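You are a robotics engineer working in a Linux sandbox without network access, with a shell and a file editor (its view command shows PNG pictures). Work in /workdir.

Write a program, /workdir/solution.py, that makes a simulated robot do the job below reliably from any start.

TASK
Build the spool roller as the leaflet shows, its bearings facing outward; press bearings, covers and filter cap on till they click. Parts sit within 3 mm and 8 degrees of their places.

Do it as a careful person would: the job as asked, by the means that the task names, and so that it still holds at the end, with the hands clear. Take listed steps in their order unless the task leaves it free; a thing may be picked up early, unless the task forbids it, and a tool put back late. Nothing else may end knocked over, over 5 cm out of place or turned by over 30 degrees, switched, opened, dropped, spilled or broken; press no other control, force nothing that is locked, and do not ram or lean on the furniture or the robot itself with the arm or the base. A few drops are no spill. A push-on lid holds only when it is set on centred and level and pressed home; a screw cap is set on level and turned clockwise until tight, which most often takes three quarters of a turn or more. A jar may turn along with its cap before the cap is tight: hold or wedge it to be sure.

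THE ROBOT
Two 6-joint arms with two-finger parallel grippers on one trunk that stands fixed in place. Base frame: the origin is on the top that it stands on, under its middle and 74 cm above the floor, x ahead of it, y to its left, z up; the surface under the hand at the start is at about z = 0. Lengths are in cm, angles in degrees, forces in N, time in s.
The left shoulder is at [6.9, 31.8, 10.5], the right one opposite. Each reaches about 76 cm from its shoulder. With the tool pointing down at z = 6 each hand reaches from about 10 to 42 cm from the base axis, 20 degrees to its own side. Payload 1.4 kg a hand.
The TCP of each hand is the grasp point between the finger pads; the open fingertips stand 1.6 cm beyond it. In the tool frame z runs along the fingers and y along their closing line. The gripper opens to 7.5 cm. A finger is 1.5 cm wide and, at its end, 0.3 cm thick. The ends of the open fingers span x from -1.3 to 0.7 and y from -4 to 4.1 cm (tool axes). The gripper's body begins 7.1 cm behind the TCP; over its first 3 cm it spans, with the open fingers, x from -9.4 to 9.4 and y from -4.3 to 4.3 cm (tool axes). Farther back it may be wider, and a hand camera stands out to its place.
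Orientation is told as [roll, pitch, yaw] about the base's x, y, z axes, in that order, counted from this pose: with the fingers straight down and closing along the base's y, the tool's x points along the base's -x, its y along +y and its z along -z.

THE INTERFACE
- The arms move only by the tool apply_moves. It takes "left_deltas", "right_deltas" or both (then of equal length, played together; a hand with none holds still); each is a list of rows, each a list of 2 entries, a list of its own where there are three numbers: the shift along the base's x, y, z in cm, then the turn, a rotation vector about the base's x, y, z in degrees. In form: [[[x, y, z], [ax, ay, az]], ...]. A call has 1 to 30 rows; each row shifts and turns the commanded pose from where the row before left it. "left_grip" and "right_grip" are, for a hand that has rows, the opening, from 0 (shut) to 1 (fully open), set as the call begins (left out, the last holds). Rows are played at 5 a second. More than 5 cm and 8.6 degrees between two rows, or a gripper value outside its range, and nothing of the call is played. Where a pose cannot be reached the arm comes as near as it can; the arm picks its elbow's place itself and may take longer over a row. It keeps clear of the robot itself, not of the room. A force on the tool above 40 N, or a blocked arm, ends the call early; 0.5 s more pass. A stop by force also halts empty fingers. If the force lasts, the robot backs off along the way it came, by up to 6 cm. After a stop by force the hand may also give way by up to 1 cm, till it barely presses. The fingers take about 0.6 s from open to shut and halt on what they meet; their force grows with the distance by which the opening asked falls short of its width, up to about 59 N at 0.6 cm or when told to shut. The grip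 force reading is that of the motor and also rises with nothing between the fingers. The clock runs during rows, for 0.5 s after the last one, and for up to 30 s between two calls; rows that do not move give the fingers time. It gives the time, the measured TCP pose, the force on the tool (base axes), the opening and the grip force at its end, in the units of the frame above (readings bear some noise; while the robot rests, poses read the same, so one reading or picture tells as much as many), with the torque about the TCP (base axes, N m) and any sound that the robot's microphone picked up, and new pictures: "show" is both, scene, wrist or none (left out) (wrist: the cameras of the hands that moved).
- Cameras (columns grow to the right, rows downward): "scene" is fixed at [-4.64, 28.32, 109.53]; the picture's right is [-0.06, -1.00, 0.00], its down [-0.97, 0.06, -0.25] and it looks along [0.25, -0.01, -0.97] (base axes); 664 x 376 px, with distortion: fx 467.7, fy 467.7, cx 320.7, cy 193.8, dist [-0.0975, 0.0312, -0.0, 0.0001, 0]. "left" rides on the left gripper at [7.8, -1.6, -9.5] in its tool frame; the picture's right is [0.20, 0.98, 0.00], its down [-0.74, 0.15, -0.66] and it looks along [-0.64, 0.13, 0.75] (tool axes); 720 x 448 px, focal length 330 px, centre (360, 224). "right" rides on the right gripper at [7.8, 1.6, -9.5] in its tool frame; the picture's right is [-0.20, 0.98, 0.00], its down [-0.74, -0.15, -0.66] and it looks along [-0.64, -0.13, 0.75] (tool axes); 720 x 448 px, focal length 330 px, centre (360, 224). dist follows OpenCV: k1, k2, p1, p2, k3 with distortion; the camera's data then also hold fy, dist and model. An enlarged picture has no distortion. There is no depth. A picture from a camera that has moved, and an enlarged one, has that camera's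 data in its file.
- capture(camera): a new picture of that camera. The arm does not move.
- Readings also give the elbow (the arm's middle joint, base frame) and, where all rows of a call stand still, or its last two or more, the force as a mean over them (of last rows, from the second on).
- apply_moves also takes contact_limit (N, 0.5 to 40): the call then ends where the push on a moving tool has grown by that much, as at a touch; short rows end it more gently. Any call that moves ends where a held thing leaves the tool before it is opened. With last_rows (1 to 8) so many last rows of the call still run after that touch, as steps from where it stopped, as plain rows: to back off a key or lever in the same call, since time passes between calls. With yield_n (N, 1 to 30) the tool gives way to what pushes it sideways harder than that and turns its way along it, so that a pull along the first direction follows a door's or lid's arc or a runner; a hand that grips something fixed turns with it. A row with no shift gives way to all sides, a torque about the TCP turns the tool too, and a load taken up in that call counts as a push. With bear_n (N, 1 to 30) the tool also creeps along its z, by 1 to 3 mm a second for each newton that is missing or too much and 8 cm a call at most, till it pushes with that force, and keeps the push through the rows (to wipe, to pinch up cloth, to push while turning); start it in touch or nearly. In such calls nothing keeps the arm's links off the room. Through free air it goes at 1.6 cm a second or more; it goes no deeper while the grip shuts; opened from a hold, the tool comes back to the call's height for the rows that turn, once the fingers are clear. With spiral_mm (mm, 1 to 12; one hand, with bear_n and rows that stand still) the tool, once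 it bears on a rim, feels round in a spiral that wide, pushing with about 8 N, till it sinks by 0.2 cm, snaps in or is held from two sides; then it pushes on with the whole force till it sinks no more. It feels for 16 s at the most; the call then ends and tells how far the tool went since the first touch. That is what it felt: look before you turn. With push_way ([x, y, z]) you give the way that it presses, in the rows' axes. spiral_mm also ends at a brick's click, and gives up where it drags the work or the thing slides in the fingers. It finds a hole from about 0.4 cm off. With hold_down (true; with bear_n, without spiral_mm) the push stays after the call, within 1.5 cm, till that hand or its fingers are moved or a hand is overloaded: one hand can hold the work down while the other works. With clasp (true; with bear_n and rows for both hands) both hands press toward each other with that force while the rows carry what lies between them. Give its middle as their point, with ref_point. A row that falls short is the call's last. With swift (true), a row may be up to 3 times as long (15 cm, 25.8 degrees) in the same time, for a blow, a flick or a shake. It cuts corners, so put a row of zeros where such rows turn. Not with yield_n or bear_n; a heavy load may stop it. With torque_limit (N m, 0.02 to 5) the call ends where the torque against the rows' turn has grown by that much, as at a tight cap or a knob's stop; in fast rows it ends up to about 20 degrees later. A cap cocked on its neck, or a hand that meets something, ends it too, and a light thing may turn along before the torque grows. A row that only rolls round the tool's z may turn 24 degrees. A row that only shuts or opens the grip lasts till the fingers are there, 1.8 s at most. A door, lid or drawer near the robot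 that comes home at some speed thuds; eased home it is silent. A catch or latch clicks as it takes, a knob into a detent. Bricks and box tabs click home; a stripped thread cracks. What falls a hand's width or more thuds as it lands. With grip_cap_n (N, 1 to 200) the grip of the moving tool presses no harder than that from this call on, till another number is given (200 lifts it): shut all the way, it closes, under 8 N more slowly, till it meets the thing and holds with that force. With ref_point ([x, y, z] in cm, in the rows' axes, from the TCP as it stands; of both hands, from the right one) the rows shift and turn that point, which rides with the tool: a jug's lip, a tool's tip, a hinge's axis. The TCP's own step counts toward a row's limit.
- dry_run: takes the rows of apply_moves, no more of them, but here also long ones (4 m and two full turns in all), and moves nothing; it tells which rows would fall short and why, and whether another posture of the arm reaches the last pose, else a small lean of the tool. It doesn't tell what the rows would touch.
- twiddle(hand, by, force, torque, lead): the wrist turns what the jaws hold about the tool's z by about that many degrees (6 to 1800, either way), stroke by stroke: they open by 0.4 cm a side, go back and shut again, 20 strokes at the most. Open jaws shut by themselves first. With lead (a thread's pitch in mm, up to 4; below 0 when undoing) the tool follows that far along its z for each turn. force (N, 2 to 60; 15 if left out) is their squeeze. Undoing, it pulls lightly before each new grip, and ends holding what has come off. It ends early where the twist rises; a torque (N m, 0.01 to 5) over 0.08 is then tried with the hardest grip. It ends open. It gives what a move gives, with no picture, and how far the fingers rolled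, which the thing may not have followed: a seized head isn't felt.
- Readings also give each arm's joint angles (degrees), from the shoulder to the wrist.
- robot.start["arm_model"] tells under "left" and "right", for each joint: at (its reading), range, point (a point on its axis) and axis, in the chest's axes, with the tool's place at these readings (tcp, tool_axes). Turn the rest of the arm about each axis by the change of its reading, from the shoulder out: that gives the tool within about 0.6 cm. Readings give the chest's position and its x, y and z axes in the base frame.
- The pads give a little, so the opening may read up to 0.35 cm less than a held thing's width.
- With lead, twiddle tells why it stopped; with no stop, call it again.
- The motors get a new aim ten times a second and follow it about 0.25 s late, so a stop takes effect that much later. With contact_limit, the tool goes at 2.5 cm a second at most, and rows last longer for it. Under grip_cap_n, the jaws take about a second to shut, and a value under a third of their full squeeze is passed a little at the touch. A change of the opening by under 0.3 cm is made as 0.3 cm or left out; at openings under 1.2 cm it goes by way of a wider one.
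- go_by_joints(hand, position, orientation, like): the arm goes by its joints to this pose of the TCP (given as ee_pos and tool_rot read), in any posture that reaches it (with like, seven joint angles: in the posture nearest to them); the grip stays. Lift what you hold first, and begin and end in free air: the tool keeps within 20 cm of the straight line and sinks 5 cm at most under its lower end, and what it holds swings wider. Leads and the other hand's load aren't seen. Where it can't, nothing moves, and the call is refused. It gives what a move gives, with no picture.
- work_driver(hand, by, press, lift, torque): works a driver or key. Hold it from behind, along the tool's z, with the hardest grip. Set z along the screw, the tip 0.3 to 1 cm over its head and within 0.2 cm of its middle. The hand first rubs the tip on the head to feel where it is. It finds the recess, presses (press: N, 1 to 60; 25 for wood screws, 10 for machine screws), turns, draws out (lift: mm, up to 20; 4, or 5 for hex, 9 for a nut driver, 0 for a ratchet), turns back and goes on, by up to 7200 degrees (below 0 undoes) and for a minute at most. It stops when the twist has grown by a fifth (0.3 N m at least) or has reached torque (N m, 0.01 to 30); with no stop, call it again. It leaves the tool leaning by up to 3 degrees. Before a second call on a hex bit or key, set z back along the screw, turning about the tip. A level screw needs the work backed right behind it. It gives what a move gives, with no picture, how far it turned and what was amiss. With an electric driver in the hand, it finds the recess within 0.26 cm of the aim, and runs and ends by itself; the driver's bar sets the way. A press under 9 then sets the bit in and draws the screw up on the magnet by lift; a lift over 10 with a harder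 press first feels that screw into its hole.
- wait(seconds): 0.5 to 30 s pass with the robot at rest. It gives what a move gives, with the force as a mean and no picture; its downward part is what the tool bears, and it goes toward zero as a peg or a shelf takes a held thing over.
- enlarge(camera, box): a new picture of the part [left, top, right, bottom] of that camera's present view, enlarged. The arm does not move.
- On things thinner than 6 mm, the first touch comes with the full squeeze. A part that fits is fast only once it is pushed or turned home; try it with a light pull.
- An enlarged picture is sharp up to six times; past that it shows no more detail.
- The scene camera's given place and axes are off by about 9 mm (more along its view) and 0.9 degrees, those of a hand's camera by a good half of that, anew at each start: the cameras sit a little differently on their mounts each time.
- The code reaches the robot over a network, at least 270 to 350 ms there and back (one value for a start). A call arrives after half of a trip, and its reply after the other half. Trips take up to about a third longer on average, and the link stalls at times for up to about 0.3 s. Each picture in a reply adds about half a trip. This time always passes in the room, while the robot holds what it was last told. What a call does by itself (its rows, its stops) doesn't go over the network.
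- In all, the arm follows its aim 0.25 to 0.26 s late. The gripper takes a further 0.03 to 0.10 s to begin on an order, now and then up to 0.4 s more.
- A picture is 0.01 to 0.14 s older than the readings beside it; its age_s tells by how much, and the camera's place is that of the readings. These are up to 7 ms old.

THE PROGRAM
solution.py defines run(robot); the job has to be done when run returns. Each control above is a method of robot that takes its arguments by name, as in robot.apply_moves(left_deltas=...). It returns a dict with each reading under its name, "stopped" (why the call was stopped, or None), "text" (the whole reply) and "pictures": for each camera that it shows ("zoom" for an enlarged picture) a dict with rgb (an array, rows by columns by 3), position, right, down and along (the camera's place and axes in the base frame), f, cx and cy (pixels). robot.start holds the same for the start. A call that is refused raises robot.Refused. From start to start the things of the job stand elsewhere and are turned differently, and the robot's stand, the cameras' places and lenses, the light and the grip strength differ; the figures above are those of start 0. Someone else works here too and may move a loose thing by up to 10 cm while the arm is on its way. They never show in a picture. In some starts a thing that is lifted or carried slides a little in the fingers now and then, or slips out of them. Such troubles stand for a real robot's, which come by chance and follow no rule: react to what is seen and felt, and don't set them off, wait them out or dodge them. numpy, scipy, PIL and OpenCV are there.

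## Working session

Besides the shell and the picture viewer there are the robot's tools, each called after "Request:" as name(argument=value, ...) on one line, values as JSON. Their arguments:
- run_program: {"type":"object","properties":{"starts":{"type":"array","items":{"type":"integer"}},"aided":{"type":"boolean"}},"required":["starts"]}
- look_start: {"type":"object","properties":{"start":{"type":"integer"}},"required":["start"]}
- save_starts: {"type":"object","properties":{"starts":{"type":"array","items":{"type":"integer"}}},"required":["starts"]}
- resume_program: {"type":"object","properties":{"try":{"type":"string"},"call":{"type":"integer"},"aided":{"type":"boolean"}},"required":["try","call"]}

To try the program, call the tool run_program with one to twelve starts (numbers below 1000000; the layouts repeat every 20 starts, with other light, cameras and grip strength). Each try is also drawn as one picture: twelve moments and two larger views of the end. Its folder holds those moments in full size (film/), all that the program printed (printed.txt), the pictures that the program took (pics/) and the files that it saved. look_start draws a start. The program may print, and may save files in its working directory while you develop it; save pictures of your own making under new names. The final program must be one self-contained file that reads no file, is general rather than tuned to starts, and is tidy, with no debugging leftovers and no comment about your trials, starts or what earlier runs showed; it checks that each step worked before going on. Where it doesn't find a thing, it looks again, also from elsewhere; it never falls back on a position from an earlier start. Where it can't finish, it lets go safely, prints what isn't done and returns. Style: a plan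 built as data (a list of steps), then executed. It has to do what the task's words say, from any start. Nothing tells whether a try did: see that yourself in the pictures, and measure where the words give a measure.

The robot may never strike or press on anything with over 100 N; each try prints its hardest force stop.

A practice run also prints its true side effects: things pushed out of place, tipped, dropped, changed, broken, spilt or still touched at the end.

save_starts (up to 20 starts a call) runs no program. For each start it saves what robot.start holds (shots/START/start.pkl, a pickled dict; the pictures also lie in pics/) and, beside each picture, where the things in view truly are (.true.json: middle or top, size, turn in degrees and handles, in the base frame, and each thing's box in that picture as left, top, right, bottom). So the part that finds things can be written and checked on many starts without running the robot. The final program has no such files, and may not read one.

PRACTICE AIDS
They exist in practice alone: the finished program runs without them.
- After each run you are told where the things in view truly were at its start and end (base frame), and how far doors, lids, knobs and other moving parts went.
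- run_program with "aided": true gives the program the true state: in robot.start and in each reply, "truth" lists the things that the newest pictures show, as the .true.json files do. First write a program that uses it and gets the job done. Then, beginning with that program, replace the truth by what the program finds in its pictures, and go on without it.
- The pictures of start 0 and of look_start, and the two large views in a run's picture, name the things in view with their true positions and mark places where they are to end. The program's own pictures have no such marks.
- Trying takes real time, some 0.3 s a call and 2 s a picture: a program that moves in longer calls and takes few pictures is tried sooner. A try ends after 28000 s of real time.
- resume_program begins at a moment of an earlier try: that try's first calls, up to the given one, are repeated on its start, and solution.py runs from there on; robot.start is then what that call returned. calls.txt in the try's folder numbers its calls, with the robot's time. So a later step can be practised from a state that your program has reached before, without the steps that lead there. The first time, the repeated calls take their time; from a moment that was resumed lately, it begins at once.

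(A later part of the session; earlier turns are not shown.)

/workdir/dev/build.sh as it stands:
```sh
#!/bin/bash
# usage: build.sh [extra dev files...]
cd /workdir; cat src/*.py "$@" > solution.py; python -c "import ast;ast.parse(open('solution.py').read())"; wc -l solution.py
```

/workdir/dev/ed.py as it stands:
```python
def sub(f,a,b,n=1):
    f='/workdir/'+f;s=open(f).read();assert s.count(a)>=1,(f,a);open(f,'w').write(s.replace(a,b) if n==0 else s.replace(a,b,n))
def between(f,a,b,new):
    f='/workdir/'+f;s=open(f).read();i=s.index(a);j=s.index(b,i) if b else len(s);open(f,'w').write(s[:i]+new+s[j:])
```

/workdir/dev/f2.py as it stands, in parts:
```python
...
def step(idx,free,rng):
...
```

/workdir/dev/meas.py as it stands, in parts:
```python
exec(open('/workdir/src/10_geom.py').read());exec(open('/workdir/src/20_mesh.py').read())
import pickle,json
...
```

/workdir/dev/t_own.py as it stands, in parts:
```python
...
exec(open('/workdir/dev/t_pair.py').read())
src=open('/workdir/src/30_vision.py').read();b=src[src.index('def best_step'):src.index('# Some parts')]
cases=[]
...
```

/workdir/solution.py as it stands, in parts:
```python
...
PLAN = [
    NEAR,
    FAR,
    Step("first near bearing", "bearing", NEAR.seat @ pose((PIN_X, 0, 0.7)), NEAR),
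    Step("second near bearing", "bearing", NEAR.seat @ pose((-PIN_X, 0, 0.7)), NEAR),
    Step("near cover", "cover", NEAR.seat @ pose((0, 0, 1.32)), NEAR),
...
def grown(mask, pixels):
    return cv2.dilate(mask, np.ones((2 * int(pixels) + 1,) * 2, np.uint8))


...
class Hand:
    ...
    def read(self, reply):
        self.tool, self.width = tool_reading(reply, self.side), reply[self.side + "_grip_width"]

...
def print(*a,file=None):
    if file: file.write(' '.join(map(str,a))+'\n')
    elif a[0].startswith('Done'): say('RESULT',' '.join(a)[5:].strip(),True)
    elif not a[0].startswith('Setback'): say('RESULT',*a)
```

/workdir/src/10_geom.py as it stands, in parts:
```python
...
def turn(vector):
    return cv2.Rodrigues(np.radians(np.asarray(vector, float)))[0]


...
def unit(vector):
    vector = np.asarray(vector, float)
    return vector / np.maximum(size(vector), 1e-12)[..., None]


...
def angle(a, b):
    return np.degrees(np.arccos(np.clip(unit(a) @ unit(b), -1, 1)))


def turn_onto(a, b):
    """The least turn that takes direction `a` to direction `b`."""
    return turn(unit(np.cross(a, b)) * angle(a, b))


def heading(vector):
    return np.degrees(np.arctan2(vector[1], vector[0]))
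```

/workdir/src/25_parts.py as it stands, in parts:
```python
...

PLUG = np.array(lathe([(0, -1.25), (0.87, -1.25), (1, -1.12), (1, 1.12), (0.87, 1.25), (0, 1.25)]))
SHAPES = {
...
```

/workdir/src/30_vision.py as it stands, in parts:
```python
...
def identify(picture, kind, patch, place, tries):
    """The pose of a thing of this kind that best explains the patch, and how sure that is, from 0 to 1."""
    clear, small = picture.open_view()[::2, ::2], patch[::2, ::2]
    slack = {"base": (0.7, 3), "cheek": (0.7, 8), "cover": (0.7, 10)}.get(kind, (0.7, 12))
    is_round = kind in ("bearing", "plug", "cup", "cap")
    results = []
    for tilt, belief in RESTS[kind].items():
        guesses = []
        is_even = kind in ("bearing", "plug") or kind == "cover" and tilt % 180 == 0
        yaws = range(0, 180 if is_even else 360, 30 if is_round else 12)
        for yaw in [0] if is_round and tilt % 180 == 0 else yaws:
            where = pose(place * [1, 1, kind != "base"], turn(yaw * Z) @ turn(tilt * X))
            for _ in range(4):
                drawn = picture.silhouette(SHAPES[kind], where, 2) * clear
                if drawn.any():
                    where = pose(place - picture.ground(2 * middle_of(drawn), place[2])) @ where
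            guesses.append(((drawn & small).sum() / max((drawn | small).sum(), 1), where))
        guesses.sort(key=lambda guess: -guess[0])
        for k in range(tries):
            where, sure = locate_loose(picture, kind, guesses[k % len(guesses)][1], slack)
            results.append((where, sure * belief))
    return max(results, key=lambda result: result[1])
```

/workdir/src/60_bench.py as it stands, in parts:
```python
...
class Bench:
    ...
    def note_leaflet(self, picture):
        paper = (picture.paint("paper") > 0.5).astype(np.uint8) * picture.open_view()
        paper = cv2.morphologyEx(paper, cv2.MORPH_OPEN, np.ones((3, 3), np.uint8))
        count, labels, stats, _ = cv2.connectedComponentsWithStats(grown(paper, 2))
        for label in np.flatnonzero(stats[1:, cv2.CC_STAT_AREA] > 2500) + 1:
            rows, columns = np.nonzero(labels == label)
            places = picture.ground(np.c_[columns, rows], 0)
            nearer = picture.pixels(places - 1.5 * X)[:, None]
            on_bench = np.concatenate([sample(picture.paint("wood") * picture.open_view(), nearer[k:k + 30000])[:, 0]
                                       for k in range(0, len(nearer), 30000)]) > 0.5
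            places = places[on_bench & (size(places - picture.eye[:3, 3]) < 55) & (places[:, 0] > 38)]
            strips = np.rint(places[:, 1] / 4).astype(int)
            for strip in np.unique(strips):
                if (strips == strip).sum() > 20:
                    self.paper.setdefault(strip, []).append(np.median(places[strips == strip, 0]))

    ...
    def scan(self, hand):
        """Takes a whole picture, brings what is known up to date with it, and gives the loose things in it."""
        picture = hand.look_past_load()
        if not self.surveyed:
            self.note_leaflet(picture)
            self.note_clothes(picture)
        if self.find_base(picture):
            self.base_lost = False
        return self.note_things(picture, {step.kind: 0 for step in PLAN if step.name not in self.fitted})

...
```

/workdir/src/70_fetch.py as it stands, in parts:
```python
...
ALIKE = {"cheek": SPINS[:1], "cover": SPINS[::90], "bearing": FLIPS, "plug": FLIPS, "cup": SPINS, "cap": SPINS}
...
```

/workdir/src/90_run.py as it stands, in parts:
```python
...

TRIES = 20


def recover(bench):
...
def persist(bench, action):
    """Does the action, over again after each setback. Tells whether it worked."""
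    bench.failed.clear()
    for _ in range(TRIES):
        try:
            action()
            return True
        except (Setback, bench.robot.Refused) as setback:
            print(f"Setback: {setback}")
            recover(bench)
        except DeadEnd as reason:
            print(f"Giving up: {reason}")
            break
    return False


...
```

```bash
cd /workdir && cat src/70_fetch.py
```

```text
# ---------------------------------------------------------------- fetching a part

SPINS = [spin(yaw * Z) for yaw in range(0, 360, 2)]
FLIPS = SPINS + [turned @ spin(180 * X) for turned in SPINS]
# The turns that leave a part as it is.
ALIKE = {"cheek": SPINS[:1], "cover": SPINS[::90], "bearing": FLIPS, "plug": FLIPS, "cup": SPINS, "cap": SPINS}


def nearest_alike(kind, where, wanted):
    """Of the poses at which the part looks as it does at `where`, the one turned most like `wanted`."""
    options = where @ np.array(ALIKE[kind])
    return options[(options[:, :3, :3] * wanted[:3, :3]).sum((1, 2)).argmax()]


def sight(hand, thing, slack):
    """Finds anew where a thing is. One that lies by the cheeks is half hidden, so the base is the better guide."""
    bench, on_base = hand.bench, inv(hand.bench.base) @ thing.where
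    if bench.is_by_cheeks(thing.place) and bench.find_base(hand.look(), slack):
        thing.where, slack = bench.base @ on_base, (0.15, 1.5)
    picture = bench.past_assembly(hand.look(thing.outline, 0.5 + 2 * slack[0]))
    where, sure = follow(picture, thing.kind, thing.where, slack)
    if sure < (SURE if slack[0] > 1 else 0.2):
        raise Setback(f"the {thing.kind} is not where it was")
    thing.where = nearest_alike(thing.kind, where, thing.where)


def held_form(hand):
    """The name and the pose, in tool axes, of the shape that the load has. Felt is squashed between the pads."""
    if hand.load.kind == "plug":
        return f"plug {np.clip(10 * hand.width + 1.3, 16, 20):.0f} wide", frame(hand.held[:3, 3], Y, hand.held[:3, 2])
    return hand.load.kind, hand.held


def sight_held(hand):
    """Finds how the load sits in the fingers. It can only slide and swing between the pads."""
    thing, (form, at) = hand.load, held_form(hand)
    thing.where = hand.tool @ hand.held
    picture = hand.look(thing.outline, 0.8)
    pads = hand.tool @ frame(Z, Y, (Z - hand.lens.eye[:3, 3]) * [1, 0, 1])     # its z is the way of the view
    where, sure = locate(picture, form, hand.tool @ at, (0.15, 0.04, 0, 1, 0, 1), pads)
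    for swing in (0, 0, -15, 15, -35, 35):
        if sure < 0.55:
            guess = pads @ spin(swing * Y) @ inv(pads) @ hand.tool @ at
            slid, surer = locate(picture, form, guess, (0.4, 0.04, 0.3, 1, 8, 1), pads)
            if surer > sure + 0.08:
                where, sure = slid, surer
    if sure < 0.13:
        raise Setback(f"the {thing.kind} does not show in the {hand.side} hand")
    thing.where = nearest_alike(thing.kind, where, thing.where)
    hand.held = inv(hand.tool) @ thing.where


def sight_offered(hand, thing, slack):
    """Finds anew where the thing is that the other hand holds out. Each camera shows the other's fingers."""
    giver = hand.other
    anchor, middle = giver.tool @ giver.held, apply(thing.where @ inv(giver.held), TIP)
    picture = hand.look(np.r_[thing.outline, [middle]], 2.5 + 2 * slack[0])
    tips = apply(anchor @ inv(thing.where), [middle, apply(hand.tool, TIP), apply(hand.tool, -2 * Z)])
    back = LookBack(giver.look(tips, 2 + 2 * slack[0]).behind([(SHAPES[thing.kind], anchor)]), anchor,
                    fingers_shape(hand.width), hand.tool)
    form, at = held_form(giver)
    both = [(SHAPES[form], inv(giver.held) @ at), (fingers_shape(giver.width), inv(giver.held))]
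    results = []
    for guess in [thing.where] + other_guesses(picture, both, thing.where, 4 * slack[0], 8):
        if len(results) < 3 or max(result.match for result in results) < 0.78:
            results.append(fit(picture, both, guess, slack, back=back))
    where, match, _ = max(results, key=lambda one: one.match - 0.03 * size(one.where[:3, 3] - thing.place) / slack[0])
    if match < 0.6:
        raise Setback(f"the {hand.side} camera does not show the {thing.kind} in the other hand")
    thing.where = where


def take(hand, thing, number, sighting):
    """Brings the open fingers round the thing, steering by the camera, and shuts them."""
    grasp = GRASPS[thing.kind][number]
    hand.bench.failed[thing.kind, hand.side, number] += 1
    hand.travel(backed(thing.where @ grasp.tool, BACK_OFF), grasp.gap)
    sighting(hand, thing, (1.2, 5))
    for distance, tolerance in ((2.2, np.full(3, 0.4)), (0, np.array([0.2, 0.25, 0.12]))):
        hand.way_back = [backed(thing.where @ grasp.tool, BACK_OFF)]
        for _ in range(3):
            hand.settle(backed(thing.where @ grasp.tool, distance), 0.7 * tolerance)
            sighting(hand, thing, (tolerance[0], 3))
            miss = step_between(pose(), inv(hand.tool) @ backed(thing.where @ grasp.tool, distance))
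            if size(miss[:3] / tolerance) < 1 and size(miss[3:]) < 5:
                break
        if size(miss[:3] / tolerance) > 2.5:
            raise Setback(f"the {hand.side} hand does not get to the {thing.kind}")
    hand.grip(0, FITS[thing.kind].squeeze)
    give = 0.8 if thing.kind == "plug" else 0.5
    if not max(0.15, grasp.width - give) < hand.width < grasp.width + 0.25:
        hand.grip(grasp.gap)
        raise Setback(f"the fingers did not close on the {thing.kind} as they should")
    if hand.other.load:
        with suppress(Setback):
            sighting(hand, thing, (0.2, 2))
    slip = step_between(inv(grasp.tool), inv(hand.tool) @ thing.where) * [1, 0, 1, 0, 1, 0]
    hand.load, hand.held, hand.grasp = thing, nudged(inv(grasp.tool), slip), number
    hand.way_back, hand.trusts_hold = [], True
    hand.bench.failed[thing.kind, hand.side, number] -= 1


def let_go(hand, opening):
    hand.load, hand.way_back = None, [backed(hand.aim, BACK_OFF)]
    hand.grip(opening)
    hand.back_out()


def finger_ends(where, grasp):
    return apply(where @ grasp.tool, TIP + np.outer((-0.5, 0.5), grasp.gap * Y))


def pick_up(hand, thing, number):
    bench = hand.bench
    hand.other.park()
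    try:
        take(hand, thing, number, sight)
    except Setback:
        bench.snags.extend(finger_ends(thing.where, GRASPS[thing.kind][number]))
        raise
    bench.loose.remove(thing)
    aside = apply(inv(bench.base), thing.place)[0]
    if bench.is_by_cheeks(thing.place) and abs(aside) > SLOT_X:     # it may be caught on a pin
        hand.glide(pose(1.5 * np.sign(aside) * bench.base[:3, 0] + 0.3 * Z) @ hand.aim, 0.2)
    hand.glide(pose(BACK_OFF * Z) @ hand.aim, 1)
    sight_held(hand)


def hand_over(giver, number):
    taker, thing = giver.other, giver.load
    giving, taking = GRASPS[thing.kind][giver.grasp], GRASPS[thing.kind][number]
    grasps = {giver.side: giving._replace(tool=inv(giver.held)), taker.side: taking}
    meeting, cost = find_meeting(thing.kind, grasps, giver.bench.boxes())
    if cost == np.inf:
        raise Setback("there is no room to change hands")
    taker.park()
    giver.travel(meeting @ inv(giver.held))
    sight_held(giver)
    take(taker, thing, number, sight_offered)
    let_go(giver, giving.gap)
    giver.park()
    sight_held(taker)


def set_down(hand):
    """Lays the load on a free patch of the bench."""
    thing, bench = hand.load, hand.bench
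    hand.other.park()
    spots = np.array([(x, y, 1, 0) for x in (13, 15, 17) for y in range(-6, 15, 2)], float)
    spot = spots[np.minimum(gap_to_boxes(spots, bench.boxes()[1:]), 9).argmax(), :2]
    tool = pointing_down((*spot, 0), -80 * SIDE[hand.side])
    tool[2, 3] = 3 - carried(tool, hand.balls())[:, 2].min()
    hand.travel(tool)
    hand.glide(pose(-5 * Z) @ hand.aim, 0.2, contact_limit=5)
    thing.where = hand.tool @ hand.held
    bench.loose.append(thing)
    let_go(hand, hand.width + 1.2)


def check_hold(hand):
    """A load that cannot be made out in the fingers is laid down, to be picked up afresh."""
    try:
        sight_held(hand)
    except Setback:
        set_down(hand)
        raise


def leaning(side, place, lean, roll):
    """A pose of the tool at this place, with the fingers leant away from the shoulder."""
    outward = turn(heading(place - shoulder(side)) * Z)
    return pose(place, outward @ turn(-lean * Y)) @ pointing_down((0, 0, 0), roll)


def is_hidden(hand, tool, place, boxes):
    """Whether one of the boxes stands between this place and the camera, with the hand at that pose."""
    eye = (tool @ hand.lens.eye)[:3, 3]
    return gap_to_boxes(chain((*(place + 2.5 * unit(eye - place)), 0.6), (*eye, 0.2), 30), boxes).min() < 0


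def vantages(hand, thing):
    """Yields the hand's views of the thing, just ahead of the fingers: the cost, the tool's pose and the hand."""
    room, place = hand.room(hand.bench.boxes(), alone=True), thing.place * [1, 1, 0] + 0.5 * Z
    for lean in (0, 12, 25, 40, -15, -30):
        for roll in (0, -45, 45, -90, 90):
            tool = backed(leaning(hand.side, place + 1.5 * Z, lean, roll), 9)
            joints = joints_for(hand.side, tool)
            if joint_room(joints).min() > 3 and room(joints) > 1:
                cost = abs(lean) / 5 + abs(roll) / 45 + 3 * max(0, 3.5 - room(joints)) + 2 * (hand.side == "left")
                hidden = is_hidden(hand, tool, place, hand.bench.boxes(thing))
                yield cost + 8 * hidden + 1.5 * RANDOM.random(), tool, hand


def make_out(hand, kind, place):
    """The thing of this kind that the hand's camera shows near that place, with its exact pose, or None."""
    def nearby(things):
        return [new for new in things if new.kind == kind and size((new.place - place)[:2]) < 5]

    bench = hand.bench
    seen = nearby(bench.scan(hand)) or nearby(bench.peer(hand) if kind == "bearing" else [])
    for new in sorted(seen, key=lambda new: size(new.place - place)):
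        picture = bench.past_assembly(hand.look(new.outline, 1.2))
        results = [identify(picture, kind, patch, at, 2) for patch, at in patches(picture, kind)
                   if size(at - new.place) < 3.5] + [locate_loose(picture, kind, new.where, (0.4, 8))]
        new.where, sure = max(results, key=lambda result: result[1])
        if sure > (SURE if new.sure > 0.55 else 0.4):
            new.sure = max(sure, (sure + new.sure) / 2)
            return new
        bench.loose.remove(new)
    return None


def examine(bench, thing):
    """Has a close look where the thing is believed to be; from up to three sides, if the belief is firm."""
    views = sorted((view for hand in bench.hands.values() for view in vantages(hand, thing)), key=lambda view: view[0])
    found, looks = None, 3 if thing.sure > 0.65 else 1
    while views and looks and not found:
        _, tool, hand = views[0]
        hand.other.park()
        hand.travel(tool, 1.5)
        bench.forget(thing)
        found = make_out(hand, thing.kind, thing.place)
        views, looks = [view for view in views if angle(view[1][:3, 0], tool[:3, 0]) > 70], looks - 1
    if not found:
        bench.forget(thing)
        bench.vain_looks.append(thing)
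    return found


def find(bench, kind):
    """A loose thing of this kind, first of all one that lies on the base or where the hands meet.
    If none is where it was seen, the hands look round for it."""
    def promise(thing):
        return thing.sure - 0.15 * sum(old.kind == kind and size(old.place - thing.place) < 3
                                       for old in bench.vain_looks)

    def rank(thing):
        return min(promise(thing), 0.5) - 0.001 * size(thing.place[:2] - [MEETING_SPOT, bench.base[:2, 3]]).min()

    def known():
        return [thing for thing in bench.loose if thing.kind == kind and promise(thing) > SURE]

    for hand in bench.look_round():
        if hand and kind == "bearing" and not known():
            bench.peer(hand)
        for _ in range(6):
            thing = known() and examine(bench, max(known(), key=rank))
            if thing:
                return thing
    raise DeadEnd(f"no {kind} is to be seen")


def reach_cost(side, tool):
    """What it costs to come down to this pose of the tool and to leave it again."""
    lean = angle(tool[:3, 2], -Z)
    tools = np.array([tool, backed(tool, BACK_OFF), pose(BACK_OFF * Z) @ tool])
    room = (joint_room(joints_for(side, tools)).min(1) + (0, 2, 4)).min()
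    return lean / 3 + max(0, 15 - room) if lean < 52 and room > 3 else np.inf


def picks_for(bench, thing, where):
    """The holds with which the thing can be picked up from that pose, each with its cost."""
    picks, boxes, lowest = [], bench.boxes(thing)[1:], apply(where, SHAPES[thing.kind].corners)[:, 2].min()
    firm = boxes[len(bench.clothes):]
    for side, hand in bench.hands.items():
        for number, grasp in enumerate(GRASPS[thing.kind]):
            tool = where @ grasp.tool
            if reach_cost(side, tool) == np.inf:
                continue
            balls = arm_balls(side, joints_for(side, tool), hand_balls(grasp.gap))
            gap, to_bench = gap_to_boxes(balls, boxes).min(), (balls[:, 2] - balls[:, 3]).min() - lowest
            if gap_to_boxes(balls, firm).min() > -0.25 and to_bench > -0.3 and own_gap(balls) > -1:
                tight = 3 * max(0, 3 - gap) + 40 * max(0, 0.5 - gap) + 8 * max(0, 3 - own_gap(balls))
                snags = sum(ramp(size(finger_ends(where, grasp) - snag).min(), 2.4, 0) for snag in bench.snags)
                if not is_hidden(hand, tool, where[:3, 3], firm):
                    picks.append((grasp.cost + reach_cost(side, tool) + tight + 20 * snags, (side, number)))
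    return picks


# A stroke of the shut fingers from `first` to `last`, beside a thing or on top of it. `after` is the thing's new pose.
Stroke = namedtuple("Stroke", "merit hand first last on_top after")


def random_stroke(hand, thing):
    """A stroke that moves the thing, or None if it has no room. A long thing turns if it is moved by an end."""
    others, own, shut = hand.bench.boxes(thing)[1:], boxes_of(thing.kind, thing.where), hand_balls(0.3)
    way, length = turn(RANDOM.uniform(0, 360) * Z) @ X, RANDOM.choice((1.3, 3, 3))
    on_top = abs(thing.where[2, 2]) > 0.96 and RANDOM.random() < 0.2
    spot = apply(thing.where, RANDOM.choice((-5, 0, 5)) * X * (thing.kind in ("cheek", "cover") and not on_top))
    leverage = np.cross(spot - thing.place, way) * Z * length / 3
    after = pose(thing.place + (length - 0.3 * size(leverage)) * way, turn(5 * leverage) @ thing.where[:3, :3])
    low, high = thing.outline[:, 2].min(), thing.outline[:, 2].max()
    spot[2] = RANDOM.choice((low + 0.4, max(low + 0.3, 0.3 * low + 0.7 * high - 0.2)))
    tool = leaning(hand.side, spot, RANDOM.choice((0, 0, 15, 30)), RANDOM.uniform(-110, 110))
    tool = tool @ spin(RANDOM.choice((0, 0, -30, 30)) * Y) @ pose(-TIP)
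    while gap_to_boxes(carried(np.array([tool, backed(tool, 1.2)]), shut), own).min() < 0.3:
        tool = pose(0.2 * (Z if on_top else -way)) @ tool
    run_up = 0 if on_top else RANDOM.uniform(0, 0.8)
    tools = np.array([pose(far * way) @ tool for far in (-run_up, length / 2, length + 0.6)])
    cost = max(reach_cost(hand.side, tool) for tool in tools)
    if cost == np.inf:
        return None
    gap = min(gap_to_boxes(carried(np.array([*tools, backed(tools[0], 3)]), shut), others).min(), 0.3 + run_up,
              *(own_gap(arm_balls(hand.side, joints, shut)) for joints in joints_for(hand.side, tools)))
    room = gap_to_boxes(carried(after, balls_of(thing.kind)), others).min()
    merit = 5 * min(gap, 0.8) - cost / 4 + min(room, 6) + 3 * min(room, 0) - 2 * max(0, abs(after[0, 3] - 27) - 12)
    return Stroke(merit + RANDOM.random(), hand, tools[0], tools[-1], on_top, after) if gap > 0.1 else None


def shove(bench, thing):
    """Pushes or drags a thing that cannot be gripped to where it can be, or at least toward free room."""
    def promise(stroke):
        pick = min(picks_for(bench, thing, stroke.after), default=[100])[0]
        return stroke.merit - 0.1 * pick + angle(stroke.after[:3, 0], thing.where[:3, 0]) / 12

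    strokes = list(filter(None, (random_stroke(hand, thing) for hand in 900 * list(bench.hands.values()))))
    if not strokes or thing.sure < 0.42:
        bench.vain_looks.append(thing)
        return
    stroke = max(sorted(strokes, key=lambda stroke: -stroke.merit)[:40], key=promise)
    hand, before = stroke.hand, thing.place
    hand.other.park()
    hand.travel(backed(stroke.first, BACK_OFF), 0.3)
    if not is_hidden(hand, hand.tool, thing.place, bench.boxes(thing)):
        sight(hand, thing, (1.2, 5))
    first = pose(thing.place - before) @ stroke.first
    hand.way_back = [backed(first, BACK_OFF)]
    hand.settle(first, 0.15)
    touch = {"bear_n": 4} if stroke.on_top else {"contact_limit": 8}
    if stroke.on_top:
        hand.play([hand.aim] * 10, **touch)
    hand.glide(pose((stroke.last - stroke.first)[:3, 3]) @ hand.aim, 0.4, **touch)
    hand.way_back = [backed(hand.aim, BACK_OFF + stroke.on_top)]
    hand.back_out()
    hand.aim, thing.where, thing.sure = hand.tool, stroke.after, 1.0


def mounting(bench, step, grasp):
    """The cost and the pose of the left hand's best way to hold a part at its seat with this grasp.
    A cover hides the pins from a camera on its outer side."""
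    blind = step.kind == "cover" and (grasp.tool @ bench.hands["left"].lens.eye)[2, 3] > 0
    turns = ALIKE[step.kind][::len(ALIKE[step.kind]) // 90 and 15 or 1]
    tools = [bench.base @ step.seat @ turned @ grasp.tool for turned in turns]
    options = [(reach_cost("left", tool) + abs(joints_for("left", tool)[5]) / 20 + 20 * blind, tool) for tool in tools
               if angle(tool[:3, 2], -bench.base[:3, 2]) < 5 and grasp.name != "wing"]
    return min(options, key=lambda option: np.nan_to_num(option[0], nan=np.inf), default=(np.inf, None))


def sits_well(hand):
    """Whether the load is still held as its grasp has it, so that the fingers won't be in the way."""
    slip = step_between(inv(GRASPS[hand.load.kind][hand.grasp].tool), hand.held)
    deeper = {"bearing": 0.19, "cup": 0.4, "plug": 0.6}.get(hand.load.kind, 0.9)
    return hand.trusts_hold and slip[2] > -deeper and abs(slip[0]) < 1.5 and size(slip[3:]) < 25


def fetch(bench, step):
    """Gets a part into the left hand, held so that it can be put in."""
    grasps, route = GRASPS[step.kind], []

    @lru_cache(None)
    def mounting_cost(side, number):
        return mounting(bench, step, grasps[number])[0] if side == "left" else np.inf

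    def toll(hold):
        return sum(count * (8 + 4 * (number == hold[1])) for (kind, side, number), count in bench.failed.items()
                   if kind == step.kind and side == hold[0] and grasps[number].name == grasps[hold[1]].name)

    def ready(holds):
        return mounting_cost(*holds[-1]) if len(holds) > bool(holder) else np.inf

    def upright(holds):
        return 0 if len(holds) > 1 and angle(grasps[holds[-1][1]].tool[:3, 2], -Z) < 5 else np.inf

    for _ in range(4):
        holder = next((hand for hand in bench.hands.values() if hand.load), None)
        if holder:
            if not route:
                check_hold(holder)
            if mounting_cost(holder.side, holder.grasp) < np.inf and sits_well(holder):
                return
            thing, starts = holder.load, [(0, (holder.side, holder.grasp))]
        else:
            thing = find(bench, step.kind)
            starts = [(cost, hold) for cost, hold in picks_for(bench, thing, thing.where)
                      if bench.failed[(step.kind, *hold)] < 2]
        if not starts:
            bench.failed.clear()
            shove(bench, thing)
            raise Setback(f"the {step.kind} could not be gripped as it lay")
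        boxes = bench.boxes(thing)
        route = (plan_route(step.kind, starts, toll, ready, boxes)
                 or plan_route(step.kind, starts, toll, upright, boxes) or [min(starts)[1]])
        if not holder:
            pick_up(bench.hands[route[0][0]], thing, route[0][1])
        for side, number in route[1:]:
            hand_over(bench.hands[OTHER[side]], number)
        if ready(route) == np.inf:
            set_down(bench.hands[route[-1][0]])
    raise Setback(f"the {step.kind} does not come to sit well in the fingers")
```

```bash
cd /workdir && python3 - <<'E'
exec(open('dev/ed.py').read())
sub('src/90_run.py','''        except (Setback, bench.robot.Refused) as setback:
''','''        except (Setback, bench.robot.Refused, *UNUSABLE_PICTURE) as setback:
''')
sub('src/90_run.py','''TRIES = 20
''','''TRIES = 20
UNUSABLE_PICTURE = (ValueError, cv2.error)
''')
sub('src/60_bench.py','{step.kind: 0 for step in PLAN if step.name not in self.fitted}','dict.fromkeys(step.kind for step in PLAN if step.name not in self.fitted)')
sub('src/70_fetch.py','''    turns = ALIKE[step.kind][::len(ALIKE[step.kind]) // 90 and 15 or 1]
''','''    turns = ALIKE[step.kind][::15 if step.kind in ROUND else 1]
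''')
sub('src/30_vision.py','''    is_round = kind in ("bearing", "plug", "cup", "cap")
''','')
sub('src/30_vision.py','30 if is_round else 12','30 if kind in ROUND else 12')
sub('src/30_vision.py','[0] if is_round and tilt','[0] if kind in ROUND and tilt')
sub('src/25_parts.py','''PLUG = np.array(''','''ROUND = ("bearing", "plug", "cup", "cap")
PLUG = np.array(''')
s=open('src/45_grasps.py').read().replace('reach_cost','posture_cost');open('src/45_grasps.py','w').write(s)
sub('src/70_fetch.py','(thing.kind in ("cheek", "cover") and not on_top)','(thing.kind not in ROUND and not on_top)')
E
dev/build.sh; python3 - <<'E'
import ast,re,collections
s=open('/workdir/solution.py').read()
print(len(s.split('\n')),[i+1 for i,l in enumerate(s.split('\n')) if len(l)>120 or l!=l.rstrip()], repr(s[-60:]))
t=ast.parse(s)
words=collections.Counter(re.findall(r'[A-Za-z_]\w*',s))
names=set()
for n in ast.walk(t):
    if isinstance(n,(ast.FunctionDef,ast.ClassDef)): names.add(n.name)
    if isinstance(n,ast.Name) and isinstance(n.ctx,ast.Store): names.add(n.id)
    if isinstance(n,ast.Attribute) and isinstance(n.ctx,ast.Store): names.add(n.attr)
    if isinstance(n,ast.alias): names.add(n.asname or n.name)
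print('once',[n for n in names if words[n]<2])
for f in ast.walk(t):
    if isinstance(f,ast.FunctionDef):
        st={n.id for n in ast.walk(f) if isinstance(n,ast.Name) and isinstance(n.ctx,ast.Store)}|{a.arg for a in f.args.args}
        ld={n.id for n in ast.walk(f) if isinstance(n,ast.Name) and isinstance(n.ctx,ast.Load)}
        u=st-ld-{'_','self'}
        if u: print(f.name,u)
import builtins
ld={n.id for n in ast.walk(t) if isinstance(n,ast.Name) and isinstance(n.ctx,ast.Load)}
args={a.arg for a in ast.walk(t) if isinstance(a,ast.arg)}|{h.name for h in ast.walk(t) if isinstance(h,ast.ExceptHandler)}
print('undefined',ld-names-args-set(dir(builtins)))
print(re.findall(r'.*(?:truth|open\(|pickle|debug|TODO|start \d).*',s))
import cv2,numpy as np
try: print(cv2.minAreaRect(np.zeros((0,2),np.float32)))
except Exception as e: print('ERR',e)
E
python3 -c "import sys;sys.path.insert(0,'/workdir');import solution;print('ok')"; rm -rf /workdir/__pycache__; df -h /workdir | tail -1
```

```text
2051 solution.py
2052 [] ' step in to_do) if to_do else "The spool roller is built.")\n'
once ['turn_onto']
note_leaflet {'count'}
undefined set()
[]
((0.0, 0.0), (0.0, 0.0), 0.0)
ok
/dev/vda        252G   15G   67G  19% /
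```

```bash
cd /workdir && python3 - <<'E'
exec(open('dev/ed.py').read())
sub('src/10_geom.py','''def turn_onto(a, b):
    """The least turn that takes direction `a` to direction `b`."""
    return turn(unit(np.cross(a, b)) * angle(a, b))


''','')
sub('src/60_bench.py','count, labels, stats, _ = cv2.connectedComponentsWithStats(grown(paper, 2))','_, labels, stats, _ = cv2.connectedComponentsWithStats(grown(paper, 2))')
E
grep -l turn_onto dev/* 2>/dev/null; dev/build.sh; cp -r src keep/src038; cp solution.py keep/final038.py
```

```text
2046 solution.py
```

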